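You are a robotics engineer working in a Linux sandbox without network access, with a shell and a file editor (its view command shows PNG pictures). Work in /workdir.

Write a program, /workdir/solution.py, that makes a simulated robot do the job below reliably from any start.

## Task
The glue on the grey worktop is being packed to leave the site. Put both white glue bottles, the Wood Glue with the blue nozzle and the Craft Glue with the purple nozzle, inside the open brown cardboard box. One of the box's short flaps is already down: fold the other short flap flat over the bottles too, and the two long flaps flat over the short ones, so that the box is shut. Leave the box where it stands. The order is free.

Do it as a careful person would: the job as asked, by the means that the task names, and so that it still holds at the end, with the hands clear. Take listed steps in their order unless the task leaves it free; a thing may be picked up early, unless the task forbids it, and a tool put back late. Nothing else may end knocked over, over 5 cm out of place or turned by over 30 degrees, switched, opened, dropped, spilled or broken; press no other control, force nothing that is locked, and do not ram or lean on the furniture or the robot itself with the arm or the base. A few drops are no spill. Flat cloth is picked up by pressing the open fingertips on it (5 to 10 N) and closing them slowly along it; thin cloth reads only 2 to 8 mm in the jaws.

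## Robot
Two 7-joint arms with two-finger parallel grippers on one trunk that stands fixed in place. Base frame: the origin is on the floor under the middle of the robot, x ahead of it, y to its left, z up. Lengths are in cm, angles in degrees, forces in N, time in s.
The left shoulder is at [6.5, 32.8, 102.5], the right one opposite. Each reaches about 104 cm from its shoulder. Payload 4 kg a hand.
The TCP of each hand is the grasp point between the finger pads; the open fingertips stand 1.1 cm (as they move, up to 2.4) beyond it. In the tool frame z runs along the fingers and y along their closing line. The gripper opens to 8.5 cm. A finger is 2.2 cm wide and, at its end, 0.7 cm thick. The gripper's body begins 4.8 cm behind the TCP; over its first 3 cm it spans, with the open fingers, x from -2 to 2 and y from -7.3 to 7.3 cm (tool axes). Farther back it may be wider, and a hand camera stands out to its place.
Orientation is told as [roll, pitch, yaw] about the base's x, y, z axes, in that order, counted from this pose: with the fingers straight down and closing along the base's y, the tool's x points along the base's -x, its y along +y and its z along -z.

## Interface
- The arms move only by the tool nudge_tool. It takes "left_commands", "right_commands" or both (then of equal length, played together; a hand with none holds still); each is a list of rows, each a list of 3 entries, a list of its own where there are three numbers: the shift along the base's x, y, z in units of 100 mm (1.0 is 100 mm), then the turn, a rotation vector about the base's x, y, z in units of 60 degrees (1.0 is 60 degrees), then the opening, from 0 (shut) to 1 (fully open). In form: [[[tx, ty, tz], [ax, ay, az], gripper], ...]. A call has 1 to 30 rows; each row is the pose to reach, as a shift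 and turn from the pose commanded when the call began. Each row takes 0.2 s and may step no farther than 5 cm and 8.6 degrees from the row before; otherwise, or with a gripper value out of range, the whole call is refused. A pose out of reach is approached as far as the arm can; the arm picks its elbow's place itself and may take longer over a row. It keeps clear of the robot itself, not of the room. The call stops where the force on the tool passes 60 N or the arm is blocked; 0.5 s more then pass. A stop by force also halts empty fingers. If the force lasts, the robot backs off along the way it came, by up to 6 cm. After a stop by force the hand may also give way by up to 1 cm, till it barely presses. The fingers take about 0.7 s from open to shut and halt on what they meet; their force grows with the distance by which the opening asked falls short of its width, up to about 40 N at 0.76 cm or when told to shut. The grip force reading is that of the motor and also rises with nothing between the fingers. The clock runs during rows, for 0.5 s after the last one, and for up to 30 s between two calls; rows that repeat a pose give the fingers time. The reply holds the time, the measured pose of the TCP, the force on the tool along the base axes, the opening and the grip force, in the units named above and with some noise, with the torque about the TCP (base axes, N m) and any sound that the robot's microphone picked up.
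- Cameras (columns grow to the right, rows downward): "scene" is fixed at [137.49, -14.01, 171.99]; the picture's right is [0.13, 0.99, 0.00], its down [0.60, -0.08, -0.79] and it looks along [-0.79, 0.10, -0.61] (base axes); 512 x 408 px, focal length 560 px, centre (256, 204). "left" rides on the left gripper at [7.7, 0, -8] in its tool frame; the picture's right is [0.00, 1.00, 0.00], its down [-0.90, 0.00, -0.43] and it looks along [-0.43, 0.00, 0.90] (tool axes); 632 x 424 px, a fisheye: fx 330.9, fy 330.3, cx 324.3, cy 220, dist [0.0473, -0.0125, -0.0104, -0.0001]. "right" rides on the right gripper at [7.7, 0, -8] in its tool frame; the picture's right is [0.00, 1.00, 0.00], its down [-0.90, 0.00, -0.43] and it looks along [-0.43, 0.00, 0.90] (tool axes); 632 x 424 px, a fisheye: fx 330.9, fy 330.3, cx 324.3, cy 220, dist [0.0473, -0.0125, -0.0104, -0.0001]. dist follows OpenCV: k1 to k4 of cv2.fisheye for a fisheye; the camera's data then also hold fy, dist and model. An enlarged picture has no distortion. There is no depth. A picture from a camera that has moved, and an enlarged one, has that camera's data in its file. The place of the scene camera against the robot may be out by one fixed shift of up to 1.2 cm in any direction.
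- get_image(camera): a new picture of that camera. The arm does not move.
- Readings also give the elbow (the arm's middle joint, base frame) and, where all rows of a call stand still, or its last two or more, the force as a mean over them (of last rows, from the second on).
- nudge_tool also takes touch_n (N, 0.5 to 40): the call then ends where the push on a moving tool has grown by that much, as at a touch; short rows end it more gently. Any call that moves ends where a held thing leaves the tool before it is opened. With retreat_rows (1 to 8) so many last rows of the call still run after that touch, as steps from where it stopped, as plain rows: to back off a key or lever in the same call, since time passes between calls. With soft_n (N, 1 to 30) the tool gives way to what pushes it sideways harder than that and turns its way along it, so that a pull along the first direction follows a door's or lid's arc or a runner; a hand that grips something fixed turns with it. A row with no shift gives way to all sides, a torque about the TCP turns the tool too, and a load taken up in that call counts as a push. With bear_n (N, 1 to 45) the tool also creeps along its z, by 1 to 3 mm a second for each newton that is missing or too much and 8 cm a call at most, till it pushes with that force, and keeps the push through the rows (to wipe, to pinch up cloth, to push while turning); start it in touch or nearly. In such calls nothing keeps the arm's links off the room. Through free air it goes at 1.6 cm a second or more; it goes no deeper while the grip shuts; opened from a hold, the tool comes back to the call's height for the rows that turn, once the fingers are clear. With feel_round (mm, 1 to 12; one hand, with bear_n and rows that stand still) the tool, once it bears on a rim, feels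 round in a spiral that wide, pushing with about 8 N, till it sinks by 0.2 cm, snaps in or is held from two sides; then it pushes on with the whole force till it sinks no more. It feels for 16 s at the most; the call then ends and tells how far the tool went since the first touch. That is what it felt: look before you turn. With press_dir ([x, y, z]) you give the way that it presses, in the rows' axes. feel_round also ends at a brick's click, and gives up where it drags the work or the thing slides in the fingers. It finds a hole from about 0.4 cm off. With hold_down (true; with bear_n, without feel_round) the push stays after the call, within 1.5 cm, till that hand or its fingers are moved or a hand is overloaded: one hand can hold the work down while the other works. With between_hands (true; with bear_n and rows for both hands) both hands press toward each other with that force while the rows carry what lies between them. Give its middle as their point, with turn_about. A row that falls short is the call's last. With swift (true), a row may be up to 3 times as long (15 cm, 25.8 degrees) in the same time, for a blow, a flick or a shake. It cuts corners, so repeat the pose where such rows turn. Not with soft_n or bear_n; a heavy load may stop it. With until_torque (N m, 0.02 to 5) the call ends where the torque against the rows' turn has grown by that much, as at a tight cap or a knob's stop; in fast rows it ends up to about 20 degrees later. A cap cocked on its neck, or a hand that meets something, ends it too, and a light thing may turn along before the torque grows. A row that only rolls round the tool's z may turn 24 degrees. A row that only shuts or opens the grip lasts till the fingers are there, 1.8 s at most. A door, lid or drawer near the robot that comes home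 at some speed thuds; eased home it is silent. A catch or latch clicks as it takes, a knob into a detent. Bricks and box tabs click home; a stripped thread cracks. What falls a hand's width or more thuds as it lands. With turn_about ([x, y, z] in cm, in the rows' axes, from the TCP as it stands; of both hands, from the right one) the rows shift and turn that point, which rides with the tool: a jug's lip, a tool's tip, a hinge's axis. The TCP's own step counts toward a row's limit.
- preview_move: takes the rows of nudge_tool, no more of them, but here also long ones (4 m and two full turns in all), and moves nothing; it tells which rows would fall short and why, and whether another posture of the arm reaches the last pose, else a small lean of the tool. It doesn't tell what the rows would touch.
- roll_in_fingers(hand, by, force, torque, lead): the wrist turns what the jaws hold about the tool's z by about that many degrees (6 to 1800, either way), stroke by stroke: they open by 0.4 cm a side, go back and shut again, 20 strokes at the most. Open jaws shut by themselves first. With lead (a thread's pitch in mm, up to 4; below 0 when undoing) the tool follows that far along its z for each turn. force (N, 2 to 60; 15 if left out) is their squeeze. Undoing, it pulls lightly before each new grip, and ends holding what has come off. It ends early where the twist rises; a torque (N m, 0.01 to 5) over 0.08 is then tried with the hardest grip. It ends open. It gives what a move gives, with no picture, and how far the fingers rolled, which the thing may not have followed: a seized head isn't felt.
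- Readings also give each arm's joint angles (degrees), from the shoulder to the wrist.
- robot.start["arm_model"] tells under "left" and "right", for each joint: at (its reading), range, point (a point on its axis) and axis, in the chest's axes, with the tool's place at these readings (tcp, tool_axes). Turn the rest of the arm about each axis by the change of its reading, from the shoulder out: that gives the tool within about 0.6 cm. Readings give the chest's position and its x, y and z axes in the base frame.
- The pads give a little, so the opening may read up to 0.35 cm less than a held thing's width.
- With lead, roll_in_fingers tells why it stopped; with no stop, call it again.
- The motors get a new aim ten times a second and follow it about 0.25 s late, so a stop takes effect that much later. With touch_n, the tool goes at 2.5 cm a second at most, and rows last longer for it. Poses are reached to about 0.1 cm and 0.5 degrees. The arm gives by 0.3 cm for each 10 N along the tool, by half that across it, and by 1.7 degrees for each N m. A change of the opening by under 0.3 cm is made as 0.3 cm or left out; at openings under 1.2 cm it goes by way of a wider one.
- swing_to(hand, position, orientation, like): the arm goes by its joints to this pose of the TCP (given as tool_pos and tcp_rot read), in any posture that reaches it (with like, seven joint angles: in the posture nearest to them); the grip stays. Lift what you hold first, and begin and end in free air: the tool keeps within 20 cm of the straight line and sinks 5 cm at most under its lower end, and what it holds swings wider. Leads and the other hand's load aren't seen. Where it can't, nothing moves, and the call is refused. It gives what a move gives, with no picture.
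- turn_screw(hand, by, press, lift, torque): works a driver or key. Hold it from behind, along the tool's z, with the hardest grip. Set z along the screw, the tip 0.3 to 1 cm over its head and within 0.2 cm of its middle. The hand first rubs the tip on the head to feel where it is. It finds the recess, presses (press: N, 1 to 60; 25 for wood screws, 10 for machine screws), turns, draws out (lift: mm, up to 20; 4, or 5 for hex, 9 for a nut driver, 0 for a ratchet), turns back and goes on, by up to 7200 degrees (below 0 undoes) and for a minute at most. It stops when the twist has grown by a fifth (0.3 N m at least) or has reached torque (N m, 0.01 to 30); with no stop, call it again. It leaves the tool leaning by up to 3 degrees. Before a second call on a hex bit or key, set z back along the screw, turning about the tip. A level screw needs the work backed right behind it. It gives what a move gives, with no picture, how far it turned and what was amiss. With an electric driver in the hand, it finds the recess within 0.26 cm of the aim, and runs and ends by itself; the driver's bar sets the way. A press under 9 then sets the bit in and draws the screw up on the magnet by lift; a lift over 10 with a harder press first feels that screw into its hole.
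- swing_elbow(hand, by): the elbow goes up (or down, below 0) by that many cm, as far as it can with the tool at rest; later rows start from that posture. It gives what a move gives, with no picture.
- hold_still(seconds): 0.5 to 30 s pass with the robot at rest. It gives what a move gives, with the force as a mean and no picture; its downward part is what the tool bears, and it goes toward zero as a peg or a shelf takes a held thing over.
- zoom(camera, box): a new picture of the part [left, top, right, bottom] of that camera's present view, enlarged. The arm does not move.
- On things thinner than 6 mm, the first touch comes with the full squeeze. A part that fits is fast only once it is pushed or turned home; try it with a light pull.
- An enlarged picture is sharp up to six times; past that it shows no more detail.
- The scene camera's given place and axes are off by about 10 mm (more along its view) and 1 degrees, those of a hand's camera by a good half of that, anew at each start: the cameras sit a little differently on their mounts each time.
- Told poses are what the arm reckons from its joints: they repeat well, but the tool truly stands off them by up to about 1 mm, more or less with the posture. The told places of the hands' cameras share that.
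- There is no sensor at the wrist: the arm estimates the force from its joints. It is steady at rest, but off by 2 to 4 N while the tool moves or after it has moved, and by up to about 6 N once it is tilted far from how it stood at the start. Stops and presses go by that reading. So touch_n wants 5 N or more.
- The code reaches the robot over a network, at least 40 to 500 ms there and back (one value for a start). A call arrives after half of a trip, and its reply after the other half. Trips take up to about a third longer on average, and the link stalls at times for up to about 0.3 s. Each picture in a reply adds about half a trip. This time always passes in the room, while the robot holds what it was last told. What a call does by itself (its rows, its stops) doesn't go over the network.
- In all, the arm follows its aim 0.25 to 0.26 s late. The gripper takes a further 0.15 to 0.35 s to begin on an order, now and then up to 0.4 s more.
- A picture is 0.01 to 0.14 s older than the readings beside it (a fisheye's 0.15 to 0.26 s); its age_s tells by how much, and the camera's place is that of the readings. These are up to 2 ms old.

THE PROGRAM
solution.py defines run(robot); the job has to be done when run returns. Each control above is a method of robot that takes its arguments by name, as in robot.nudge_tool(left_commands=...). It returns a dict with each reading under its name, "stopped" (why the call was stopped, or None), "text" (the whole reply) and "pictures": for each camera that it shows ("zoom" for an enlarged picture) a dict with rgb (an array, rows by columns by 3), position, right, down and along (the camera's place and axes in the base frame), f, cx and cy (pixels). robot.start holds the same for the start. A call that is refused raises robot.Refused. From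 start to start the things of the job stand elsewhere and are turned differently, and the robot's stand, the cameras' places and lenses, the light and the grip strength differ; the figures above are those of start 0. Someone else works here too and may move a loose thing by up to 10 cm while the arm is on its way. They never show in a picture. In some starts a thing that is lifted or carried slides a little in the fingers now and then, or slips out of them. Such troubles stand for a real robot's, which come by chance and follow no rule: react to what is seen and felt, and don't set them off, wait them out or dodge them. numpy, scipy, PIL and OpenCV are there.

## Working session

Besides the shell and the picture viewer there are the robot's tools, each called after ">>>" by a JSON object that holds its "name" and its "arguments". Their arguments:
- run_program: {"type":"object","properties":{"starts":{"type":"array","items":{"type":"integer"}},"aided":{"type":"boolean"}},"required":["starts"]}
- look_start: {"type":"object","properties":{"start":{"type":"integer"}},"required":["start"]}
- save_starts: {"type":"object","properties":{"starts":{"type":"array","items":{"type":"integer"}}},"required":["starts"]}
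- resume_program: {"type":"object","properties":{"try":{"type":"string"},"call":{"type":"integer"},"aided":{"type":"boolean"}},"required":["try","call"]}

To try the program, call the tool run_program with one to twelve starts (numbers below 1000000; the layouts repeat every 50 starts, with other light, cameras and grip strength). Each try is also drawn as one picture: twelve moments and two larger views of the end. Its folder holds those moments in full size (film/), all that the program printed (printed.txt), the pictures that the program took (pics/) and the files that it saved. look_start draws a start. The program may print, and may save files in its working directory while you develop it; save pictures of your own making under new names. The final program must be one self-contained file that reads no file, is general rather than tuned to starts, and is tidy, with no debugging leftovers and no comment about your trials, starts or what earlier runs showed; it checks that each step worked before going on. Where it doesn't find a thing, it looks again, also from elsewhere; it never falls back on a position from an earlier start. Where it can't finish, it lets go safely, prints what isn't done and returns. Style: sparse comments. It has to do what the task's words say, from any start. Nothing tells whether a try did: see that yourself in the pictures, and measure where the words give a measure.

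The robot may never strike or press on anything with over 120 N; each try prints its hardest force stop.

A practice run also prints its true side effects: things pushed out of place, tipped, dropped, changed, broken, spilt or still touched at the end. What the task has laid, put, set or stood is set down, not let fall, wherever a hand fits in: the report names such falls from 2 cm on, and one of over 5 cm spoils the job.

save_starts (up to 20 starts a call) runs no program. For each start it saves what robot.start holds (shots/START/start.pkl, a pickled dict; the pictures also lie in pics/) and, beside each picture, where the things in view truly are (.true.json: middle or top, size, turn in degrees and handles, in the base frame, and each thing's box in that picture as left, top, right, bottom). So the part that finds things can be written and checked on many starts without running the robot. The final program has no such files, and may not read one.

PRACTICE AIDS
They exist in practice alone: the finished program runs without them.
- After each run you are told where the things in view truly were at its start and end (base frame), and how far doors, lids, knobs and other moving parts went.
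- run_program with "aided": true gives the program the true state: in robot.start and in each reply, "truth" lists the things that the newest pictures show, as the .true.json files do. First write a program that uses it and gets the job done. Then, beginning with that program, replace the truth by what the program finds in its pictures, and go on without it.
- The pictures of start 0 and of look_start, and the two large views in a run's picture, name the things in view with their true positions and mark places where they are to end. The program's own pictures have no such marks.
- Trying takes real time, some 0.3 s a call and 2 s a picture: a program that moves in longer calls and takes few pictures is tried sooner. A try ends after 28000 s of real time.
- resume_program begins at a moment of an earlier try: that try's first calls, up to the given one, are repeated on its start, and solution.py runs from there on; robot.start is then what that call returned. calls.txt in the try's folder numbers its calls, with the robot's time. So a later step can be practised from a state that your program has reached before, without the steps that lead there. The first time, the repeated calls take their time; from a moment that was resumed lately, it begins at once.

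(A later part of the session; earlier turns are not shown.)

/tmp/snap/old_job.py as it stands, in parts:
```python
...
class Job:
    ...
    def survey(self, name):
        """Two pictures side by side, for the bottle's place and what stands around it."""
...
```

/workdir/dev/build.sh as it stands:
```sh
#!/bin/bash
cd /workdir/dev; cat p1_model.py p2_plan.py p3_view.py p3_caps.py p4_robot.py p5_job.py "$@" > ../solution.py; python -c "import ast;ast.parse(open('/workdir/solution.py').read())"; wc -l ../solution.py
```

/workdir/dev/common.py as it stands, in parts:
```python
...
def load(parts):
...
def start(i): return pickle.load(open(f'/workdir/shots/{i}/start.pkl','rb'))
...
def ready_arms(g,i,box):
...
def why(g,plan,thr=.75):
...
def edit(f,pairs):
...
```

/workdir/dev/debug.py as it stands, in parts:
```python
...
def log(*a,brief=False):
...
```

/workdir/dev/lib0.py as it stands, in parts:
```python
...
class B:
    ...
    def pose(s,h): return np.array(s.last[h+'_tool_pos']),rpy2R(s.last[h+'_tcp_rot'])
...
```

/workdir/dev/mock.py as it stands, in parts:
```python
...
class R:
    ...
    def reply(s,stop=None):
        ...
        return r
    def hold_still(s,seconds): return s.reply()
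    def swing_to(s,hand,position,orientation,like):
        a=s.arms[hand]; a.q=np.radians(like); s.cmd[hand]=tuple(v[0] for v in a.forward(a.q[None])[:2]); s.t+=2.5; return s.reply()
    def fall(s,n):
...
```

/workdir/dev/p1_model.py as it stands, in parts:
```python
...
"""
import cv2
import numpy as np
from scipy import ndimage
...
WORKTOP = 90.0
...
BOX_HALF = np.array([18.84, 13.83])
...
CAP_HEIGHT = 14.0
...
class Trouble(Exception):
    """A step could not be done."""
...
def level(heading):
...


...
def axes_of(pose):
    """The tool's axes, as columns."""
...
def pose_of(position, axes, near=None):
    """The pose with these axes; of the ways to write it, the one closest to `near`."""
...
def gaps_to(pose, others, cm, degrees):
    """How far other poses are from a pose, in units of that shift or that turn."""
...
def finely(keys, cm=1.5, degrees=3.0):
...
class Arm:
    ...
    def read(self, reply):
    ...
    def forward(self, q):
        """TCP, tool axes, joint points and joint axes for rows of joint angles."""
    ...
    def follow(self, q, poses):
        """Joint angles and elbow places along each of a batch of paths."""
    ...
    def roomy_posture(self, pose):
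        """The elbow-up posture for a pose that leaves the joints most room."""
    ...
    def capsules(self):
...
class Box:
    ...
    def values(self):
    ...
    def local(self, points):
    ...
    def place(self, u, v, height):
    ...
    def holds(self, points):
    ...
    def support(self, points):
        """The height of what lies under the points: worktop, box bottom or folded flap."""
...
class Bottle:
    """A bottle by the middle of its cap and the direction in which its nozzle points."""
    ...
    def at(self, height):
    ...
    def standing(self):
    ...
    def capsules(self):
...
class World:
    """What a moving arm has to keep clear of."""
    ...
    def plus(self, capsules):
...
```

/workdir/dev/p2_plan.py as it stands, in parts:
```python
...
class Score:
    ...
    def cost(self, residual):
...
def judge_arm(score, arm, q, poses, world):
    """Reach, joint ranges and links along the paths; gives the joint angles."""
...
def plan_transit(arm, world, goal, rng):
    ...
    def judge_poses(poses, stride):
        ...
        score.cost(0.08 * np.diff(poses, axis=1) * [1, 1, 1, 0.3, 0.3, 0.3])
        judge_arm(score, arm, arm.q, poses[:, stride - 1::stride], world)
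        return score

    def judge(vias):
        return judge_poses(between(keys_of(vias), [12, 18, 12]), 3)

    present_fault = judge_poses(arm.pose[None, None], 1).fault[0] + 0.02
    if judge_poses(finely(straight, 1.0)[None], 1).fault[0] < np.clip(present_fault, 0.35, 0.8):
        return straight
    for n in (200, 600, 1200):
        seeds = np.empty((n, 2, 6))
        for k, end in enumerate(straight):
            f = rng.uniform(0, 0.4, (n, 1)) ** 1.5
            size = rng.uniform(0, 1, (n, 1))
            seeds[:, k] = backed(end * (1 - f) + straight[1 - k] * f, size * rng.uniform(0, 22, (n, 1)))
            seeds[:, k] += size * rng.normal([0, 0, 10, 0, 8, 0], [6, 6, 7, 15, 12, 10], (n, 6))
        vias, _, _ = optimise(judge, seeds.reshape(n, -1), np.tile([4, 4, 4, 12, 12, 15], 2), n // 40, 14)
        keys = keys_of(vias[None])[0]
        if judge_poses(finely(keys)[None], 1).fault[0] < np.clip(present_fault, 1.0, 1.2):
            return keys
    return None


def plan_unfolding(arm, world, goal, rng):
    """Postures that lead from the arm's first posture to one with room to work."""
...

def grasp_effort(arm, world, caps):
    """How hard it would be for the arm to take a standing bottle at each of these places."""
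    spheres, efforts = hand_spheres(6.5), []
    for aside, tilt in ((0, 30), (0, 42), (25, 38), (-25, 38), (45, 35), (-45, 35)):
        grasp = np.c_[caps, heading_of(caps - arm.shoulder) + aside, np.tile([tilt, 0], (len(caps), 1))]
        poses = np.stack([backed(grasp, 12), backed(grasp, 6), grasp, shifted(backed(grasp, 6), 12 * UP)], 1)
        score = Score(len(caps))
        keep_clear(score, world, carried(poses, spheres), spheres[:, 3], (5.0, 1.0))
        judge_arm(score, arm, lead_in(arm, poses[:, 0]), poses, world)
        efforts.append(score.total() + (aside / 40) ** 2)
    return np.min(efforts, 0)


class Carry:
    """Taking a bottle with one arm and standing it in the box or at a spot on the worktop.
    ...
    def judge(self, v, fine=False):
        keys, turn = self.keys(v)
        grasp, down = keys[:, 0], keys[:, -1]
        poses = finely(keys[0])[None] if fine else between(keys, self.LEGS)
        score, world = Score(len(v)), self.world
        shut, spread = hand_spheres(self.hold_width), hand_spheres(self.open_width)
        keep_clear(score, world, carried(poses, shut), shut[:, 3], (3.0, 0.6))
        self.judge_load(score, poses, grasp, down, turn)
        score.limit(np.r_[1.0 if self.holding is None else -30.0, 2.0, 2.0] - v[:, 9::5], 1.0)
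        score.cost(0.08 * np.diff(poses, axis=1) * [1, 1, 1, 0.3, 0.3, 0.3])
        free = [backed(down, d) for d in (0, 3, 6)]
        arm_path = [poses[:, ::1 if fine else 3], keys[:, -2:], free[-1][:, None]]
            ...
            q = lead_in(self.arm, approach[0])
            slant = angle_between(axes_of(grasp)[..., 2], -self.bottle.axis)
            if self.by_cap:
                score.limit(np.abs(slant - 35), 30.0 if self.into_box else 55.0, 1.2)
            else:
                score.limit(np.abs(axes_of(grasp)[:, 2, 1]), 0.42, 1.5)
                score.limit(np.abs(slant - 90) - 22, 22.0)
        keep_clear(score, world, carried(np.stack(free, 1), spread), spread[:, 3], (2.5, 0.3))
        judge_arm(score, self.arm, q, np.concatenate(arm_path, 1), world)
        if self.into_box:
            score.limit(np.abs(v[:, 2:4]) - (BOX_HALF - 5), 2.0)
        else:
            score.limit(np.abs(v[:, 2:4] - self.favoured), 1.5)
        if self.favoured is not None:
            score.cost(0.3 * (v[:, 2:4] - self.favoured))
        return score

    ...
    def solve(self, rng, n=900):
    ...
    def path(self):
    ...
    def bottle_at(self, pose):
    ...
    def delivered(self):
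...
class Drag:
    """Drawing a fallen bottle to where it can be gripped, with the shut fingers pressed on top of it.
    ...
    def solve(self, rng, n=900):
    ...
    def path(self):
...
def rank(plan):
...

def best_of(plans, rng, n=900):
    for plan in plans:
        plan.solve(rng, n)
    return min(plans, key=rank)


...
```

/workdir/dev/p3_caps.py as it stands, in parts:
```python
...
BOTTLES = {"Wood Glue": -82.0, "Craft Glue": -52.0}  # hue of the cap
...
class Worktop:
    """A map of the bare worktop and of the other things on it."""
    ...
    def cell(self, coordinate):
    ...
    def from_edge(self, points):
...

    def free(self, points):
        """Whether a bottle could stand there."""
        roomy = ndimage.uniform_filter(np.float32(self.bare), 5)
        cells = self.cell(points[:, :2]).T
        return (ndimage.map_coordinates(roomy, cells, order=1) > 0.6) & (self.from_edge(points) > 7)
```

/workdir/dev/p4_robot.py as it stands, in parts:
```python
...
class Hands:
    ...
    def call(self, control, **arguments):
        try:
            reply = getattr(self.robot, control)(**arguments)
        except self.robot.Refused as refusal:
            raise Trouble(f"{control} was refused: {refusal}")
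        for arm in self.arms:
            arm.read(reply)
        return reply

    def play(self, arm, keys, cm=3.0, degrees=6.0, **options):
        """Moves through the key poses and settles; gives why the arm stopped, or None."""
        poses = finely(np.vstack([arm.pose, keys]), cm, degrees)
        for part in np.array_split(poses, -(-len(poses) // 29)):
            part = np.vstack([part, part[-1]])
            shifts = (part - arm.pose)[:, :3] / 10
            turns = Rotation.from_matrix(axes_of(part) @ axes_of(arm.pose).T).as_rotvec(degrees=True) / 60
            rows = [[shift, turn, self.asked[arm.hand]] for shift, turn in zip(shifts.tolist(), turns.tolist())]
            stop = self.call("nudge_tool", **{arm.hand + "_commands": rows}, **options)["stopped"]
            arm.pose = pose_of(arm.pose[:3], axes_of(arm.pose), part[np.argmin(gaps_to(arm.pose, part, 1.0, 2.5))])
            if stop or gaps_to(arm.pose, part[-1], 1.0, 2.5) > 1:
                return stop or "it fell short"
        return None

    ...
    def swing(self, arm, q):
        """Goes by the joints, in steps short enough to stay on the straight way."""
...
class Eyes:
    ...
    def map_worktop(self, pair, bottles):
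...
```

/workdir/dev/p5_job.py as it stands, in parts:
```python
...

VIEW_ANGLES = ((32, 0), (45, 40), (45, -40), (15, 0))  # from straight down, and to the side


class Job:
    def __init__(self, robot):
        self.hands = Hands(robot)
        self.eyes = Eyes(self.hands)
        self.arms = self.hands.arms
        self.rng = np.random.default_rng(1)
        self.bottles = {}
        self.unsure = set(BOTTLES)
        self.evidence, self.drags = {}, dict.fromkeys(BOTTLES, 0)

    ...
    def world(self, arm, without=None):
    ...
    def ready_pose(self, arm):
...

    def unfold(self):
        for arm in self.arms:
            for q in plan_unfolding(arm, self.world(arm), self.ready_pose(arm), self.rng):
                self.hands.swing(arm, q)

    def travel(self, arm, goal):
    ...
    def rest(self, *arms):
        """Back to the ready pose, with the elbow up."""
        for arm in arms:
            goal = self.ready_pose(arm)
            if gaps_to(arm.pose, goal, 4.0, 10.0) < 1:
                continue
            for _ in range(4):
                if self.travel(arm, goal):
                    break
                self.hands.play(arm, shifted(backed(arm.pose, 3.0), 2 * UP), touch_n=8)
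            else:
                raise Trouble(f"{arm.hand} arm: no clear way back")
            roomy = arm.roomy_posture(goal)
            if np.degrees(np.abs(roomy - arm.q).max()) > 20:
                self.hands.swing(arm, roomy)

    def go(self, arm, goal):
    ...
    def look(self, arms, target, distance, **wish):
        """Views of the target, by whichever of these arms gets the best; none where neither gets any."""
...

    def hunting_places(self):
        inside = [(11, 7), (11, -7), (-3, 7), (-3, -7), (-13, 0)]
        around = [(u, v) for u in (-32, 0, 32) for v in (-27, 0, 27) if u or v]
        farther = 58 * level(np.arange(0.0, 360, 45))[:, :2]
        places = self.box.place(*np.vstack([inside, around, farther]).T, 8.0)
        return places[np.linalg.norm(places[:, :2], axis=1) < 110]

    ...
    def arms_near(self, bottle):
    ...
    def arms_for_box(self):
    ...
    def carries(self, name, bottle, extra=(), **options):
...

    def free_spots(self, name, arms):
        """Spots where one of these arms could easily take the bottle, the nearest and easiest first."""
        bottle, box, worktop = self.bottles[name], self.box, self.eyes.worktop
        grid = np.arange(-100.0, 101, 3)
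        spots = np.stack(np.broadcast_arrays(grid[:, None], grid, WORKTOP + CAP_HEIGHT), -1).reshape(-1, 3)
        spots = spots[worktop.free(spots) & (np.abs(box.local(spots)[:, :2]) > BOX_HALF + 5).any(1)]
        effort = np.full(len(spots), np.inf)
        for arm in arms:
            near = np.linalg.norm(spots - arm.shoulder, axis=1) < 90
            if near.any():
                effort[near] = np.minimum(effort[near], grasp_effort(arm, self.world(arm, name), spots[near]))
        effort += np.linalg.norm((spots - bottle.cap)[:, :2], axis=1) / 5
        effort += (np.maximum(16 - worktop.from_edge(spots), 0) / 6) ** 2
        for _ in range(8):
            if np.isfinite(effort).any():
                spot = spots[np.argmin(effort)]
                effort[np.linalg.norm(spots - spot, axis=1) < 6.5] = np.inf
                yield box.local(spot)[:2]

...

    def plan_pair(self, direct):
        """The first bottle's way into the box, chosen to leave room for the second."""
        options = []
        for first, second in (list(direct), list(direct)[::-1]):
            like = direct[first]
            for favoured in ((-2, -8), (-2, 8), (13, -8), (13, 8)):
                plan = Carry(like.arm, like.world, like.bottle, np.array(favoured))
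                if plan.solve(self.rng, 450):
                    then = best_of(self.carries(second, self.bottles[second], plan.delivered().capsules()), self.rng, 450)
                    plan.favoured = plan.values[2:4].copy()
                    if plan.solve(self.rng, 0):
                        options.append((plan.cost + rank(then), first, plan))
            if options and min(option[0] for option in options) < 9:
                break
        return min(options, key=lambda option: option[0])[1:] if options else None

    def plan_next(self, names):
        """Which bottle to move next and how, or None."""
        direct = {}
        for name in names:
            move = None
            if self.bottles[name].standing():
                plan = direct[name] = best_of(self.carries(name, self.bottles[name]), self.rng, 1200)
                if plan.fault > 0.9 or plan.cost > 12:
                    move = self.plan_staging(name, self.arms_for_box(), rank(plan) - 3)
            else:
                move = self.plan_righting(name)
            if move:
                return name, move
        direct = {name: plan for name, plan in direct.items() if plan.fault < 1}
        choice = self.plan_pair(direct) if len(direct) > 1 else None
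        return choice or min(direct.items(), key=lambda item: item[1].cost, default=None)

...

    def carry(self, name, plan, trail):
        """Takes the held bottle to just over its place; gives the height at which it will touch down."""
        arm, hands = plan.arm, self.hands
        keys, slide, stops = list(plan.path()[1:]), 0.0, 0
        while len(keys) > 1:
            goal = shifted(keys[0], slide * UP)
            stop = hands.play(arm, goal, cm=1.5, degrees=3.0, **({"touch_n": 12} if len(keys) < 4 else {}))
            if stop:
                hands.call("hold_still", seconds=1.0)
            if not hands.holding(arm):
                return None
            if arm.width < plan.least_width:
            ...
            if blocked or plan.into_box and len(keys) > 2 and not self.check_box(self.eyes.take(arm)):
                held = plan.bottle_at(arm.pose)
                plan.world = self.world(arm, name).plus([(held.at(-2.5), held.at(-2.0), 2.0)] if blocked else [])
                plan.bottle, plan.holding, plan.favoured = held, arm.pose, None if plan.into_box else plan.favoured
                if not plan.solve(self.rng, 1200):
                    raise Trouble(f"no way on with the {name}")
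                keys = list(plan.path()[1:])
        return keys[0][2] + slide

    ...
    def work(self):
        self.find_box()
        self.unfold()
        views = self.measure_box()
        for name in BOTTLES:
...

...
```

```bash
cd /workdir/dev; cat > t_17.py <<'E'
from common import *
g=load(['p1_model','p2_plan','p3_view','p3_caps']); globals().update(g); rng=np.random.default_rng(int(sys.argv[1]))
S=pickle.load(open('/workdir/runs/017_start117/states.pkl','rb'))[47]; W=Worktop(); vars(W).update(S['worktop']); b=S['box']
T=Box(0,0,-45.); j=int(sys.argv[1])
for ang in ((30,45,45),(58,58,58),(-30,58,58),(-90,-90,-90)):
  box=Box(*b[:3],(*ang,-90)); arms=ready_arms(g,17,box); a=arms[j]; w=World(box,arms[1-j].capsules(),W)
  for cap in ([90.6,-21.3,104],[82,-5,104],[88,2,104]):
    if ang[1]>0:
        p=best_of([Carry(a,w,Bottle(cap))],rng,1200); print(ang,cap,a.hand,'in %.1f/%.2f'%(p.cost,p.fault),p.values[:4],why(g,p,.8),flush=True)
    if j==1:
        p=best_of([Carry(a,w,Bottle(cap),box.local(np.array([50,-66,90.]))[:2],False)],rng,1200); print(ang,cap,a.hand,'stage %.1f/%.2f'%(p.cost,p.fault),p.values[:4],why(g,p,.8),flush=True)
E
python t_17.py 0 > /tmp/a.txt & python t_17.py 1 > /tmp/b.txt; wait; cut -c1-230 /tmp/a.txt /tmp/b.txt; grep -n "score.limit" p2_plan.py | cut -c1-70 | head -20
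```

```text
(30, 45, 45) [90.6, -21.3, 104] left in 420.2/2.26 [-39.5  67.7  -0.2  -6.4] keep_c:69<298 2.06@(45, 27); judge_:290 1.31@(1,); judge:312 1.09@(); keep_c:69<316 2.02@(0, 27); judge_:89 1.83@(3,); keep_c:69<97 2.26@(19, 4)
(30, 45, 45) [82, -5, 104] left in 15.3/1.07 [-41.4  43.2   8.9  -2. ] keep_c:69<316 0.98@(2, 16); keep_c:69<97 1.07@(20, 4)
(30, 45, 45) [88, 2, 104] left in 17.1/1.14 [-29.1  45.    8.8  -2.1] keep_c:69<316 0.92@(2, 16); keep_c:69<97 1.14@(20, 4)
(58, 58, 58) [90.6, -21.3, 104] left in 1750.2/3.36 [-26.5  58.2  10.2  -7.7] keep_c:69<298 2.85@(1, 23); judge_:290 0.82@(0,); keep_c:69<316 2.94@(7, 24); judge_:89 3.36@(3,); keep_c:69<97 1.91@(20, 4)
(58, 58, 58) [82, -5, 104] left in 7.7/0.82 [-48.6  45.6   8.3  -3.2] keep_c:69<316 0.82@(2, 20)
(58, 58, 58) [88, 2, 104] left in 7.3/0.84 [-26.1  46.2   8.4  -3.3] keep_c:69<316 0.84@(2, 20)
(-30, 58, 58) [90.6, -21.3, 104] left in 382.8/2.25 [-33.9  64.1  -0.   -8.7] keep_c:69<298 1.36@(45, 27); keep_c:69<277 0.82@(43, 6); judge_:290 1.49@(1,); judge:312 0.97@(); keep_c:69<316 1.28@(2, 27); judge_:89 2.25@(3,); keep_
(-30, 58, 58) [82, -5, 104] left in 9.3/0.99 [-37.9  46.1   3.8  -3.4] keep_c:69<316 0.99@(2, 20); keep_c:69<97 0.85@(20, 4)
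(-30, 58, 58) [88, 2, 104] left in 9.7/1.02 [-30.4  46.9   3.8  -3.4] keep_c:69<316 1.02@(2, 20); keep_c:69<97 0.88@(20, 4)
(30, 45, 45) [90.6, -21.3, 104] right in 761.2/2.91 [25.6 51.7  9.3 -7. ] keep_c:69<298 2.91@(0, 21); keep_c:69<277 0.88@(4, 6); judge_:289 0.82@(9,); keep_c:69<316 2.74@(7, 21); keep_c:69<97 2.67@(2, 5)
(30, 45, 45) [90.6, -21.3, 104] right stage 727.3/2.66 [ 23.3  69.  -32.1 -12.7] keep_c:69<298 2.64@(0, 21); keep_c:69<277 0.97@(4, 6); keep_c:69<316 2.66@(7, 21); keep_c:69<97 1.77@(2, 5)
(30, 45, 45) [82, -5, 104] right in 199.2/2.29 [-13.6  44.3   8.2  -6.8] keep_c:69<298 1.27@(1, 24); judge_:289 0.80@(9,); keep_c:69<316 1.02@(4, 14); keep_c:69<97 2.29@(3, 0)
(30, 45, 45) [82, -5, 104] right stage 5.9/0.72 [-33.1  69.6 -32.1 -12.8] 
(30, 45, 45) [88, 2, 104] right in 155.0/1.85 [-18.8  65.3  13.7  -8.7] keep_c:69<298 1.01@(45, 25); judge_:289 0.83@(9,); judge_:290 0.96@(0,); judge:312 1.01@(); keep_c:69<316 0.96@(2, 27); judge_:89 1.49@(3,); keep_c:69<97 1.85
(30, 45, 45) [88, 2, 104] right stage 5.5/0.68 [-15.   72.5 -32.1 -12.8] 
(58, 58, 58) [90.6, -21.3, 104] right in 603.3/2.88 [18.1 40.6  8.3 -5. ] keep_c:69<298 2.68@(0, 21); judge_:289 0.89@(9,); keep_c:69<316 2.88@(7, 21); keep_c:69<97 2.46@(3, 5)
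(58, 58, 58) [90.6, -21.3, 104] right stage 605.1/2.82 [ 15.4  41.  -32.1 -12.8] keep_c:69<298 2.74@(0, 21); keep_c:69<277 1.13@(4, 5); judge_:289 0.95@(9,); keep_c:69<316 2.82@(7, 21); keep_c:69<97 2.40@(3, 5)
(58, 58, 58) [82, -5, 104] right in 627.1/2.82 [25.7 37.6  5.7 -6.9] keep_c:69<298 2.82@(0, 22); judge_:289 1.03@(9,); keep_c:69<316 2.65@(7, 22); keep_c:69<97 1.84@(3, 5)
(58, 58, 58) [82, -5, 104] right stage 9.5/0.81 [-36.4  77.2 -32.1 -12.8] 
(58, 58, 58) [88, 2, 104] right in 302.4/2.65 [-1.9 52.8  6.6 -7.1] keep_c:69<298 1.29@(0, 25); keep_c:69<316 1.28@(6, 24); judge_:89 0.81@(3,); keep_c:69<97 2.65@(3, 0)
(58, 58, 58) [88, 2, 104] right stage 5.8/0.69 [-15.8  73.2 -32.1 -12.8] 
(-30, 58, 58) [90.6, -21.3, 104] right in 218.8/2.76 [-7.8 41.5  8.4 -5.7] keep_c:69<298 0.85@(0, 8); keep_c:69<316 1.49@(6, 8); judge_:89 0.82@(3,); keep_c:69<97 2.76@(3, 5)
(-30, 58, 58) [90.6, -21.3, 104] right stage 97.4/2.06 [-34.6  83.  -32.4 -14.1] keep_c:69<298 1.01@(3, 27); keep_c:69<277 1.26@(5, 2); judge:312 0.87@(); judge_:90 1.11@(21,); keep_c:69<97 2.06@(4, 4); judge:321 0.86@(1,)
(-30, 58, 58) [82, -5, 104] right in 35.6/1.53 [27.4 41.5  7.  -2.6] keep_c:69<316 0.83@(7, 27); keep_c:69<97 1.53@(2, 5)
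(-30, 58, 58) [82, -5, 104] right stage 4.7/0.61 [-27.1  68.4 -32.1 -12.8] 
(-30, 58, 58) [88, 2, 104] right in 154.1/2.49 [ 9.4 49.1  5.  -6.8] keep_c:69<97 2.49@(2, 5)
(-30, 58, 58) [88, 2, 104] right stage 5.2/0.69 [-15.3  73.  -32.1 -12.8] 
(-90, -90, -90) [90.6, -21.3, 104] right stage 4.9/0.70 [-32.9  58.5 -32.2 -12.9] 
(-90, -90, -90) [82, -5, 104] right stage 2.9/0.30 [ 26.1  39.9 -32.1 -12.8] 
(-90, -90, -90) [88, 2, 104] right stage 3.4/0.36 [ 44.1  54.7 -32.1 -12.8] 
69:    score.limit(wanted - (world.distance(points, skip) - radii), wa
71:        score.limit(0.8 - (points[..., 2, :] - radii - WORKTOP).min
73:        score.limit(2.0 - (world.worktop.distance(points) - radii),
89:    score.limit(stretch - (STRETCH - 2.2), 2.2)
90:    score.limit(36.0 - stretch, 8.0)
93:    score.limit(np.degrees(beyond[..., [0, 1, 2, 4, 6]]) + 25, 21.0
94:    score.limit(np.degrees(beyond[..., 5]) + 12, 10.0, 0.7)
166:        score.limit(np.degrees(np.maximum(q - arm.range[:, 1], arm
279:        score.limit(np.minimum(0.5 * np.minimum(from_start, from_e
282:            score.limit(3.0 - short - (world.worktop.distance(load
289:            score.limit(np.degrees(np.arccos(np.clip(upward, -1, 1
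290:        score.limit(np.abs(turn @ bottle.axis - UP), 0.04)
300:        score.limit(np.r_[1.0 if self.holding is None else -30.0, 
312:                score.limit(np.abs(slant - 35), 30.0 if self.into_
314:                score.limit(np.abs(axes_of(grasp)[:, 2, 1]), 0.42,
315:                score.limit(np.abs(slant - 90) - 22, 22.0)
319:            score.limit(np.abs(v[:, 2:4]) - (BOX_HALF - 5), 2.0)
321:            score.limit(np.abs(v[:, 2:4] - self.favoured), 1.5)
404:        score.limit(np.abs(v[:, 3::3]) - 35, 33.0)
410:            score.limit(np.minimum(gaps[:, :1], 5.0) - gaps, 1.0, 
```

```bash
cd /workdir/runs/017_start117; grep -n "swing" calls.txt | sed -n '7,12p' | cut -c1-330; cd /workdir/dev; python - <<'E'
from common import *
R=pickle.load(open('/workdir/runs/017_start117/rec.pkl','rb'))
for k in (20,21,24,33,34,35,36,47,48,49,50,51,52):
    if k<len(R): r=R[k]['reply']; print(k+1,r['time_s'],r['left_tool_pos'],r['left_joint angles'])
E
```

```text
17:17 41.3 s swing_to
18:18 43.7 s swing_to
41:41 80.8 s swing_to
89:89 219.8 s swing_to
21 120.9 [82.25, -13.17, 105.88] [12.6, 55.7, -25.3, 70.4, 32.1, -22.6, -6.5]
22 120.9 [82.25, -13.17, 105.88] [12.6, 55.7, -25.3, 70.4, 32.1, -22.6, -6.5]
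25 140.5 [47.03, 41.73, 139.06] [13.6, -19.4, 13.0, 84.2, 15.8, 57.4, -12.0]
34 210.9 [85.61, -15.57, 105.84] [20.2, 57.8, -14.4, 56.7, 56.0, -13.3, -39.7]
35 219.8 [47.11, 41.71, 139.02] [-3.6, -18.1, 4.4, 83.8, 5.1, 56.3, -4.0]
36 239.3 [47.09, 41.7, 139.03] [-3.6, -18.1, 4.4, 83.9, 5.2, 56.3, -4.0]
37 239.3 [47.09, 41.7, 139.03] [-3.6, -18.1, 4.4, 83.9, 5.2, 56.3, -4.0]
48 295.5 [90.04, -19.32, 104.35] [30.3, 68.1, 13.6, 35.9, 76.1, -21.0, -84.1]
49 338.0 [85.84, -15.39, 105.56] [51.4, 80.0, 91.2, 58.7, 27.3, -54.3, -106.7]
50 345.2 [47.09, 41.76, 139.05] [62.2, 36.5, 155.9, 84.7, 105.9, -98.5, -129.6]
51 345.2 [47.09, 41.76, 139.05] [62.2, 36.5, 155.9, 84.7, 105.9, -98.5, -129.6]
52 349.7 [47.12, 41.73, 139.05] [62.2, 36.5, 155.9, 84.7, 105.9, -98.5, -129.7]
53 351.1 [47.11, 41.73, 139.05] [62.2, 36.5, 155.9, 84.7, 105.9, -98.5, -129.7]
```

```bash
cd /workdir/dev; python - <<'E'
from common import *
g=load(['p1_model','p2_plan']); globals().update(g)
a=Arm(start(17),'left')
q=np.radians([30.3, 68.1, 13.6, 35.9, 76.1, -21.0, -84.1])
keys=np.array([[90.04,-19.3,104.35,-44,78,0],[90,-19.3,107,-44,78,0],[88,-2,138,-17,90,0],[63,-20.8,145.1,-23.4,85.7,0]],float)
for cm in (1.5,.4,5):
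    P=finely(keys,cm,2*cm); J,E=a.follow(q,P[None]); print(cm,np.degrees(J[0,-1]),E[0,-1])
print(a.forward(np.radians([[80.8,55.9,122.7,48.3,92.8,-49.5,-175.2]]))[2][0,3])
q=np.radians([27.7,67.4,1.6,33.2,104.6,-16.2,-103.])
keys=np.array([[89.9,-19.4,105,-42.9,75.4,0],[89.9,-19.4,107,-43,76.5,0],[87.8,-3,138,-25.6,87.8,0]],float)
P=finely(keys); J,E=a.follow(q,P[None]); print(np.degrees(J[0,::3]),'real 33.3 42.1 33.4 38.4 115.5 -19.6 -139')
E
```

```text
1.5 [ 48.   29.4 -16.4  46.5  73.2  41.2 -61.4] [ 20.2  18.2 139.2]
0.4 [  84.8   43.5   90.8   48.6  132.   -33.5 -183.6] [  9.9   3.8 132.5]
5 [ 48.4  28.9 -15.1  47.2  72.3  40.7 -61.5] [ 19.9  18.3 139.4]
[ 13.1  -1.4 125.6]
[[  27.6   66.9    1.6   33.1  104.7  -16.4 -102.8]
 [  26.9   63.1    0.2   36.3  103.5  -14.9 -100.8]
 [  25.8   58.6   -1.4   40.5  102.   -12.6  -98.6]
 [  25.3   54.6   -1.3   43.3  101.6  -11.   -98.9]
 [  25.5   51.     0.9   45.1  102.5  -10.4 -102. ]
 [  26.6   47.7    5.4   45.9  104.6  -10.7 -107.7]
 [  28.4   45.1   11.8   45.8  107.6  -11.9 -115.5]
 [  30.5   43.    19.2   44.7  111.2  -13.8 -124.2]
 [  32.4   41.7   26.8   42.6  114.9  -16.2 -133.2]] real 33.3 42.1 33.4 38.4 115.5 -19.6 -139
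```

```bash
cd /workdir/dev; python - <<'E'
from common import *
s=open('p5_job.py').read()
a=s.index('    def free_spots(self'); b=s.index('    def plan_pair(self')
s=s[:a]+'''    def free_spots(self, name, arms, shared=False):
        """Spots where one of these arms, or each, could easily take the bottle; the nearest and easiest first."""
        bottle, box, worktop = self.bottles[name], self.box, self.eyes.worktop
        grid = np.arange(-100.0, 101, 3)
        spots = np.stack(np.broadcast_arrays(grid[:, None], grid, WORKTOP + CAP_HEIGHT), -1).reshape(-1, 3)
        spots = spots[worktop.free(spots) & (np.abs(box.local(spots)[:, :2]) > BOX_HALF + 5).any(1)]
        efforts = np.full((len(arms), len(spots)), np.inf)
        for arm, effort in zip(arms, efforts):
            near = np.linalg.norm(spots - arm.shoulder, axis=1) < 94
            if near.any():
                effort[near] = grasp_effort(arm, self.world(arm, name), spots[near], (42, 70) if shared else (30, 42))
        effort = efforts.max(0) if shared else efforts.min(0)
        effort += np.linalg.norm((spots - bottle.cap)[:, :2], axis=1) / 5
        effort += (np.maximum(16 - worktop.from_edge(spots), 0) / 6) ** 2
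        chosen = []
        while np.isfinite(effort).any() and len(chosen) < 8:
            chosen.append(spots[np.argmin(effort)])
            effort[np.linalg.norm(spots - chosen[-1], axis=1) < 6.5] = np.inf
        return [box.local(spot)[:2] for spot in chosen]

    def routes_via(self, name, spots, last_spot=None):
        """Routes on which the bottle is first stood at one of these spots, and perhaps then at a last one."""
        routes = []
        for spot in spots:
            route, bottle = [], self.bottles[name]
            for stop in [spot] + [last_spot] * (last_spot is not None) + [None]:
                route.append(best_of(self.carries(name, bottle, favoured=stop, into_box=stop is None), self.rng, 600))
                bottle = route[-1].delivered()
                if route[-1].fault >= 1:
                    break
            routes += [route] * (route[0].fault < 1)
            if max(plan.fault for plan in route) < 0.8:
                break
        return routes

    def plan_standing(self, name):
        """The easiest route for a standing bottle: straight into the box, restood first, or handed from arm to arm."""
        route = [best_of(self.carries(name, self.bottles[name]), self.rng, 1200)]
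        if route[0].fault > 0.9 or route[0].cost > 12:
            spots = self.free_spots(name, self.arms_for_box())
            route = min([route] + self.routes_via(name, spots), key=difficulty)
            if spots and difficulty(route) > 12:
                route = min([route] + self.routes_via(name, self.free_spots(name, self.arms, True), spots[0]), key=difficulty)
        return route if difficulty(route) < 1e3 else None

    def plan_fallen(self, name):
        """The way to stand a fallen bottle up or, where that is awkward, to draw it to a better place."""
        bottle, move = self.bottles[name], None
        nearest = min(self.arms, key=lambda arm: np.linalg.norm(bottle.cap - arm.shoulder))
        for arms in (self.arms_for_box(), [nearest]):
            routes = self.routes_via(name, self.free_spots(name, arms))
            move = min(routes, key=difficulty)[0] if routes else move
            if move and move.fault < 0.8:
                return move
        if self.drags[name] < (1 if move else 5) and self.box.support(bottle.at(7.0)) == WORKTOP:
            drag = best_of([Drag(arm, self.world(arm, name), bottle) for arm in self.arms_near(bottle)], self.rng)
            if drag.fault < 1:
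                return drag
        return move

'''+s[b:]
a=s.index('        direct = {}\n'); b=s.index('        choice = self.plan_pair(direct)')
s=s[:a]+'''        direct = {}
        for name in names:
            move = (self.plan_standing if self.bottles[name].standing() else self.plan_fallen)(name)
            if isinstance(move, Carry) and move.into_box:
                direct[name] = move
            elif move:
                return name, move
'''+s[b:]
s=s.replace('''        """The easiest route for a standing bottle: straight into the box, restood first, or handed from arm to arm."""''','''        """The first move for a standing bottle: into the box, to a better spot, or toward the other arm."""''').replace("return route if difficulty(route) < 1e3 else None","return route[0] if difficulty(route) < 1e3 else None")
open('p5_job.py','w').write(s)
edit('p5_job.py',[
('''        keys, slide, stops = list(plan.path()[1:]), 0.0, 0
        while len(keys) > 1:''','''        keys, slide, stops = self.replan(name, plan, keep=True), 0.0, 0
        while len(keys) > 1:'''),
('''                held = plan.bottle_at(arm.pose)
                plan.world = self.world(arm, name).plus([(held.at(-2.5), held.at(-2.0), 2.0)] if blocked else [])
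                plan.bottle, plan.holding, plan.favoured = held, arm.pose, None if plan.into_box else plan.favoured
                if not plan.solve(self.rng, 1200):
                    raise Trouble(f"no way on with the {name}")
                keys = list(plan.path()[1:])
''','''                keys = self.replan(name, plan, blocked=blocked)
'''),
('''    def carry(self, name, plan, trail):''','''    def replan(self, name, plan, keep=False, blocked=False):
        """The key poses for the rest of the way, from the arm's posture as it is now."""
        arm, held = plan.arm, plan.bottle_at(plan.arm.pose)
        plan.world = self.world(arm, name).plus([(held.at(-2.5), held.at(-2.0), 2.0)] if blocked else [])
        plan.bottle, plan.holding = held, arm.pose
        if not (keep and plan.solve(self.rng, 0)) and not plan.solve(self.rng, 1200):
            raise Trouble(f"no way on with the {name}")
        return list(plan.path()[1:])

    def carry(self, name, plan, trail):'''),
('''            roomy = arm.roomy_posture(goal)
            if np.degrees(np.abs(roomy - arm.q).max()) > 20:
                self.hands.swing(arm, roomy)
''','''            self.straighten(arm)

    def straighten(self, arm):
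        roomy = arm.roomy_posture(arm.pose)
        off = np.degrees(np.abs(roomy - arm.q).max())
        if off > 70:
            self.hands.call("swing_elbow", hand=arm.hand, by=30)
            self.unfold(arm)
        elif off > 20:
            self.hands.swing(arm, roomy)
'''),
('''    def unfold(self):
        for arm in self.arms:
            for q in plan_unfolding(arm, self.world(arm), self.ready_pose(arm), self.rng):
                self.hands.swing(arm, q)
''','''    def unfold(self, arm):
        for q in plan_unfolding(arm, self.world(arm), self.ready_pose(arm), self.rng):
            self.hands.swing(arm, q)
'''),
("        self.unfold()\n","        for arm in self.arms:\n            self.unfold(arm)\n")])
edit('p2_plan.py',[
('def grasp_effort(arm, world, caps):','def grasp_effort(arm, world, caps, tilts):'),
('    for aside, tilt in ((0, 30), (0, 42), (25, 38), (-25, 38), (45, 35), (-45, 35)):','    for aside, tilt in product((0, 25, -25, 50, -50), tilts):'),
('poses = finely(keys[0])[None] if fine','poses = finely(keys[0], 0.6, 1.2)[None] if fine'),
('if judge_poses(finely(keys)[None], 1)','if judge_poses(finely(keys, 0.6, 1.2)[None], 1)'),
('if judge_poses(finely(straight, 1.0)[None], 1)','if judge_poses(finely(straight, 0.6, 1.2)[None], 1)'),
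('''        judge_arm(score, self.arm, q, np.concatenate(arm_path, 1), world)
        if self.into_box:''','''        joints = judge_arm(score, self.arm, q, np.concatenate(arm_path, 1), world)
        # near a straight wrist the arm's way is hard to foresee
        score.cost(0.08 * np.maximum(18 - np.degrees(np.abs(joints[..., 5])), 0))
        if self.into_box:'''),
('''def best_of(plans''','''def difficulty(route):
    return sum(rank(plan) + 1 for plan in route)


def best_of(plans''')])
edit('p1_model.py',[('import cv2\n','from itertools import product\n\nimport cv2\n')])
edit('p4_robot.py',[('''        poses = finely(np.vstack([arm.pose, keys]), cm, degrees)
        for part in np.array_split(poses, -(-len(poses) // 29)):
            part = np.vstack([part, part[-1]])
''','''        poses, lags = finely(np.vstack([arm.pose, keys]), cm, degrees), 0
        while len(poses):
            part = poses[:-(-len(poses) // -(-len(poses) // 29))]
            part, poses = np.vstack([part, part[-1]]), poses[len(part):]
'''),
('''            arm.pose = pose_of(arm.pose[:3], axes_of(arm.pose), part[np.argmin(gaps_to(arm.pose, part, 1.0, 2.5))])
            if stop or gaps_to(arm.pose, part[-1], 1.0, 2.5) > 1:
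                return stop or "it fell short"
''','''            gaps = gaps_to(arm.pose, part, 1.0, 2.5)
            arm.pose = pose_of(arm.pose[:3], axes_of(arm.pose), part[np.argmin(gaps)])
            lags += gaps[-1] > 1
            if stop or lags > 2 or gaps[-1] > 1 and "bear_n" in options:
                return stop or "it fell short"
            if gaps[-1] > 1:
                poses = finely(np.vstack([arm.pose, part[np.argmin(gaps):-1], poses]), cm, degrees)
''')])
edit('mock.py',[("    def hold_still(s,seconds): return s.reply()\n","    def hold_still(s,seconds): return s.reply()\n    def swing_elbow(s,hand,by): s.log.append('ELBOW'); return s.reply()\n")])
E
cat > /tmp/t17.py <<'E'
import sys; sys.path.insert(0,'/workdir/dev')
import mock; from mock import *
S=pickle.load(open('/workdir/runs/017_start117/states.pkl','rb'))[47]
def fw(g,i,box):
    W=Worktop(); vars(W).update(S['worktop']); return W
mock.fake_worktop=fw
rv=Job.routes_via
def w(s,*a):
    t=time.time(); R=rv(s,*a); print(len(a[1]),'%.0fs'%(time.time()-t),[[ '%s%s %.1f/%.2f'%(p.arm.hand[0],p.delivered().cap[:2].round().astype(int),p.cost,p.fault) for p in r] for r in R],flush=True); return R
Job.routes_via=w
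init=Job.__init__
def i2(s,r): init(s,r); s.rng=np.random.default_rng(int(sys.argv[1]))
Job.__init__=i2
go(17,0,0)
E
NOSHUT=1 python /tmp/t17.py 1 > /tmp/a.txt 2>&1 & NOSHUT=1 python /tmp/t17.py 2 > /tmp/b.txt 2>&1; wait; cut -c1-600 /tmp/a.txt /tmp/b.txt
```

```text
Traceback (most recent call last):
  File "/workdir/dev/mock.py", line 68, in go
    try: job.work(); job.withdraw()
         ~~~~~~~~^^
  File "p5_job", line 491, in work
  File "p5_job", line 399, in pack
  File "p5_job", line 269, in plan_next
  File "p5_job", line 229, in plan_standing
  File "/tmp/t17.py", line 9, in w
    t=time.time(); R=rv(s,*a); print(len(a[1]),'%.0fs'%(time.time()-t),[[ '%s%s %.1f/%.2f'%(p.arm.hand[0],p.delivered().cap[:2].round().astype(int),p.cost,p.fault) for p in r] for r in R],flush=True); return R
                     ~~^^^^^^
  File "p5_job", line 219, in routes_via
TypeError: can't multiply sequence by non-int of type 'numpy.bool'
17 FAIL 72s/7 ELBOW
Traceback (most recent call last):
  File "/workdir/dev/mock.py", line 68, in go
    try: job.work(); job.withdraw()
         ~~~~~~~~^^
  File "p5_job", line 491, in work
  File "p5_job", line 399, in pack
  File "p5_job", line 269, in plan_next
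  File "p5_job", line 229, in plan_standing
  File "/tmp/t17.py", line 9, in w
    t=time.time(); R=rv(s,*a); print(len(a[1]),'%.0fs'%(time.time()-t),[[ '%s%s %.1f/%.2f'%(p.arm.hand[0],p.delivered().cap[:2].round().astype(int),p.cost,p.fault) for p in r] for r in R],flush=True); return R
                     ~~^^^^^^
  File "p5_job", line 219, in routes_via
TypeError: can't multiply sequence by non-int of type 'numpy.bool'
17 FAIL 72s/7 ELBOW
```

```bash
cd /workdir/dev; python - <<'E'
from common import *
edit('p5_job.py',[
("            routes += [route] * (route[0].fault < 1)\n","            if route[0].fault < 1:\n                routes.append(route)\n"),
("for stop in [spot] + [last_spot] * (last_spot is not None) + [None]:","for stop in (spot, *later, None):"),
('''def routes_via(self, name, spots, last_spot=None):
        """Routes on which the bottle is first stood at one of these spots, and perhaps then at a last one."""''','''def routes_via(self, name, spots, *later):
        """Routes into the box on which the bottle is first stood at one of these spots, then at the later ones."""'''),
('''            self.straighten(arm)

    def straighten(self, arm):
        roomy = arm.roomy_posture(arm.pose)
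        off = np.degrees(np.abs(roomy - arm.q).max())
        if off > 70:
            self.hands.call("swing_elbow", hand=arm.hand, by=30)
            self.unfold(arm)
''','''            with suppress(Trouble):
                self.make_roomy(arm)

    def make_roomy(self, arm):
        roomy = arm.roomy_posture(arm.pose)
        off = np.degrees(np.abs(roomy - arm.q).max())
        sunk = np.subtract(*arm.forward(np.array([roomy, arm.q]))[2][:, 3, 2])
        if sunk > 10:
            self.hands.call("swing_elbow", hand=arm.hand, by=float(sunk))
        if off > 60:
            self.unfold(arm)
''')])
edit('p1_model.py',[('from itertools','from contextlib import suppress\nfrom itertools')])
edit('p4_robot.py',[("part = poses[:-(-len(poses) // -(-len(poses) // 29))]","part = np.array_split(poses, (len(poses) + 28) // 29)[0]")])
E
NOSHUT=1 python /tmp/t17.py 1 > /tmp/a.txt 2>&1 & NOSHUT=1 python /tmp/t17.py 2 > /tmp/b.txt 2>&1; wait; cut -c1-600 /tmp/a.txt /tmp/b.txt
```

```text
8 18s [['l[ 43 -58] 19.6/0.86', 'r[ 70 -31] 1.8/0.17']]
1 4s [['l[ 80 -16] 4.0/0.78', 'r[ 67 -69] 538.6/2.67']]
17 ok 206s/45 Wl:STAGE20/0.86 Wr:2/0.15 Cr:3/0.24
8 17s []
1 4s [['l[ 80 -16] 4.0/0.78', 'r[ 68 -69] 519.5/2.25']]
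8 18s [['l[ 45 -60] 37.9/0.95', 'r[ 65 -22] 2.0/0.15']]
1 4s [['l[ 80 -16] 4.0/0.78', 'r[ 68 -69] 537.6/2.65']]
8 18s [['r[ 67 -69] 19.8/0.90', 'r[ 64 -22] 2.3/0.33']]
1 4s [['l[ 80 -16] 4.0/0.78', 'r[ 67 -69] 534.9/2.68']]
8 18s [['l[ 41 -56] 19.2/0.97', 'r[ 65 -22] 2.2/0.17']]
1 4s [['l[ 80 -16] 4.0/0.78', 'r[ 68 -69] 535.5/2.67']]
17 ok 258s/122 Cr:3/0.16 Wl:STAGE38/0.95 T[no way on with the Wood Glue] Wr:STAGE20/0.90 T[no way on with the Wood Glue] Wl:STAGE19/0.97 Wr:2/0.15
```

```bash
cd /workdir/dev; python - <<'E'
from common import *
g=load(['p1_model','p2_plan','p3_view','p3_caps']); globals().update(g)
S=pickle.load(open('/workdir/runs/017_start117/states.pkl','rb'))[106]; W=Worktop(); vars(W).update(S['worktop']); b=S['box']; box=Box(*b[:3],b[3:])
X,Y=np.meshgrid(np.arange(-10,135,.25),np.arange(-110,50,.25),indexing='ij'); P=np.stack([X,Y,0*X+95],-1); c=np.rint(W.cell(P[...,:2])).astype(int).clip(0,139); c=(c[...,0],c[...,1])
im=np.zeros(X.shape+(3,),np.uint8); im[W.inland[c]>0]=50; im[W.bare[c]]=(150,150,150); im[W.free(P.reshape(-1,3)).reshape(X.shape)]=(100,220,100); h=W.heights[c]; im[h>0]=np.c_[0*h[h>0],0*h[h>0],120+5*h[h>0]].clip(0,255); im[box.holds(P)]=(40,110,170)
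for p in [(90.6,-21),(8,-75),(6.5,32.8),(6.5,-32.8)]: cv2.circle(im,(int((p[1]+110)*4),int((p[0]+10)*4)),10,(255,100,0),-1)
cv2.imwrite('/tmp/m.png',im)
E
```

```text
(no output)
```

View /tmp/m.png

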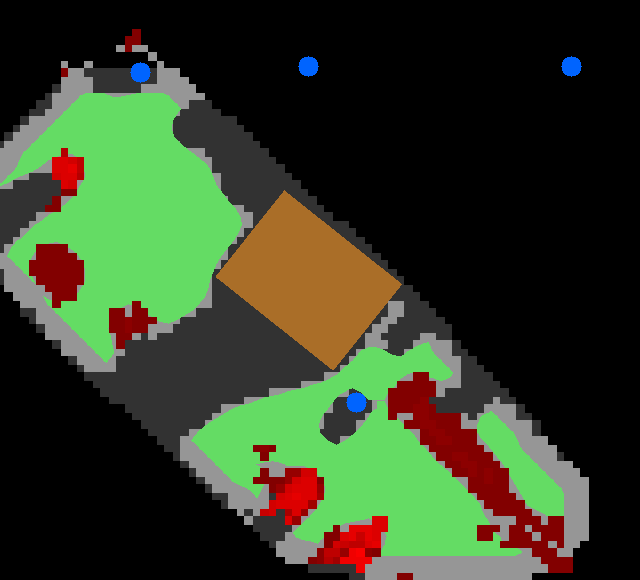

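```bash
cd /workdir/dev; python - <<'E'
from common import *
edit('p5_job.py',[
('''    def hunting_places(self):
        inside = [(11, 7), (11, -7), (-3, 7), (-3, -7), (-13, 0)]
        around = [(u, v) for u in (-32, 0, 32) for v in (-27, 0, 27) if u or v]
        farther = 58 * level(np.arange(0.0, 360, 45))[:, :2]
        places = self.box.place(*np.vstack([inside, around, farther]).T, 8.0)
''','''    def survey(self):
        """Maps the worktop round the box, as far as it has not been seen."""
        for place in self.box.place(*np.transpose(AROUND_BOX), 0.0):
            if self.eyes.worktop.unseen(place) and not any(np.linalg.norm(place - p) < 5 for p in self.surveyed):
                self.surveyed.append(place)
                views = self.look(self.arms, place, 46, pitch=25, baseline=5.0)
                if views:
                    self.eyes.map_worktop(views, self.bottles.values())
        self.rest(*self.arms)

    def hunting_places(self):
        inside = [(11, 7), (11, -7), (-3, 7), (-3, -7), (-13, 0)]
        farther = 58 * level(np.arange(0.0, 360, 45))[:, :2]
        places = self.box.place(*np.vstack([inside, AROUND_BOX, farther]).T, 8.0)
'''),
('''# from straight down, and to the side
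''','''# from straight down, and to the side
AROUND_BOX = [(u, v) for u in (-32, 0, 32) for v in (-27, 0, 27) if u or v]
'''),
("self.evidence, self.drags = {}, dict.fromkeys(BOTTLES, 0)","self.evidence, self.drags, self.surveyed = {}, dict.fromkeys(BOTTLES, 0), []"),
('''            spots = self.free_spots(name, self.arms_for_box())
            route = min''','''            self.survey()
            spots = self.free_spots(name, self.arms_for_box())
            route = min'''),
('''        if self.drags[name] < (1 if move else 5)''','''        if self.drags[name] == 1 and not move:
            self.survey()
        if self.drags[name] < (1 if move else 5)''')])
edit('p3_caps.py',[('''    def free(self, points):''','''    def unseen(self, point):
        """Whether much of the worktop round this point has not been seen yet."""
        near = tuple(slice(int(c) - 4, int(c) + 5) for c in self.cell(point[:2]))
        return np.mean(~self.bare[near] & (self.heights[near] == 0) & (self.inland[near] > 0)) > 0.25

    def free(self, points):''')])
E
sed -i 's/\[47\]/[106]/' /tmp/t17.py
NOSHUT=1 python /tmp/t17.py 1 > /tmp/a.txt 2>&1 & NOSHUT=1 python /tmp/t17.py 2 > /tmp/b.txt 2>&1; wait; cut -c1-600 /tmp/a.txt /tmp/b.txt
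```

```text
8 17s [['l[ 41 -56] 20.2/0.84', 'r[ 69 -32] 1.8/0.17']]
6 22s [['l[80 -1] 4.7/0.77', 'r[ 68 -69] 11.4/0.82', 'r[ 70 -29] 2.1/0.33'], ['l[ 80 -13] 4.1/0.79', 'r[ 68 -69] 46.8/1.40'], ['l[ 38 -55] 15.3/0.82', 'r[ 68 -69] 5.0/0.80', 'r[ 70 -28] 2.0/0.33'], ['l[ 83 -19] 4.2/0.77', 'r[ 68 -69] 532.1/2.66']]
8 4s [['r[ 41 -55] 6.9/0.75', 'r[ 69 -32] 1.9/0.17']]
17 ok 250s/68 Wl:STAGE5/0.77 Wr:STAGE7/0.75 Wr:2/0.17 Cr:3/0.24
8 16s []
6 18s [['l[80 -1] 4.6/0.78', 'r[ 67 -69] 18.7/1.49'], ['l[ 80 -13] 4.0/0.78', 'r[ 67 -70] 116.2/1.83'], ['l[ 83 -19] 4.1/0.78', 'r[ 67 -70] 512.0/2.02']]
8 19s [['r[ 62 -69] 22.8/0.91', 'r[ 63 -24] 1.9/0.15'], ['l[ 41 -56] 19.8/0.88', 'r[ 62 -25] 2.0/0.21']]
6 19s [['l[80 -1] 4.6/0.78', 'r[ 68 -69] 11.4/0.88', 'r[ 64 -23] 2.1/0.33'], ['l[ 80 -13] 4.0/0.78', 'r[ 67 -69] 239.9/2.45'], ['l[ 83 -19] 4.1/0.78', 'r[ 68 -69] 506.6/2.02']]
8 24s [['l[ 41 -55] 10.2/0.89', 'r[ 65 -22] 2.1/0.15'], ['r[ 47 -58] 6.9/0.87', 'r[ 65 -22] 2.1/0.17'], ['r[ 53 -64] 5.7/0.94', 'r[ 65 -22] 1.9/0.16'], ['r[ 62 -67] 8.0/0.87', 'r[ 65 -22] 2.0/0.15'], ['r[ 68 -69] 11.7/0.94', 'r[ 64 -23] 2.2/0.33'], ['r[ 56 -70] 5.7/0.89', 'r[ 62 -25] 2.0/0.21'], ['l[ 35 -58] 7.8/0.76', 'r[ 65 -22] 2.0/0.14']]
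17 ok 248s/115 Cr:3/0.16 Wl:STAGE5/0.78 Wr:STAGE6/0.94 Wr:2/0.14
```

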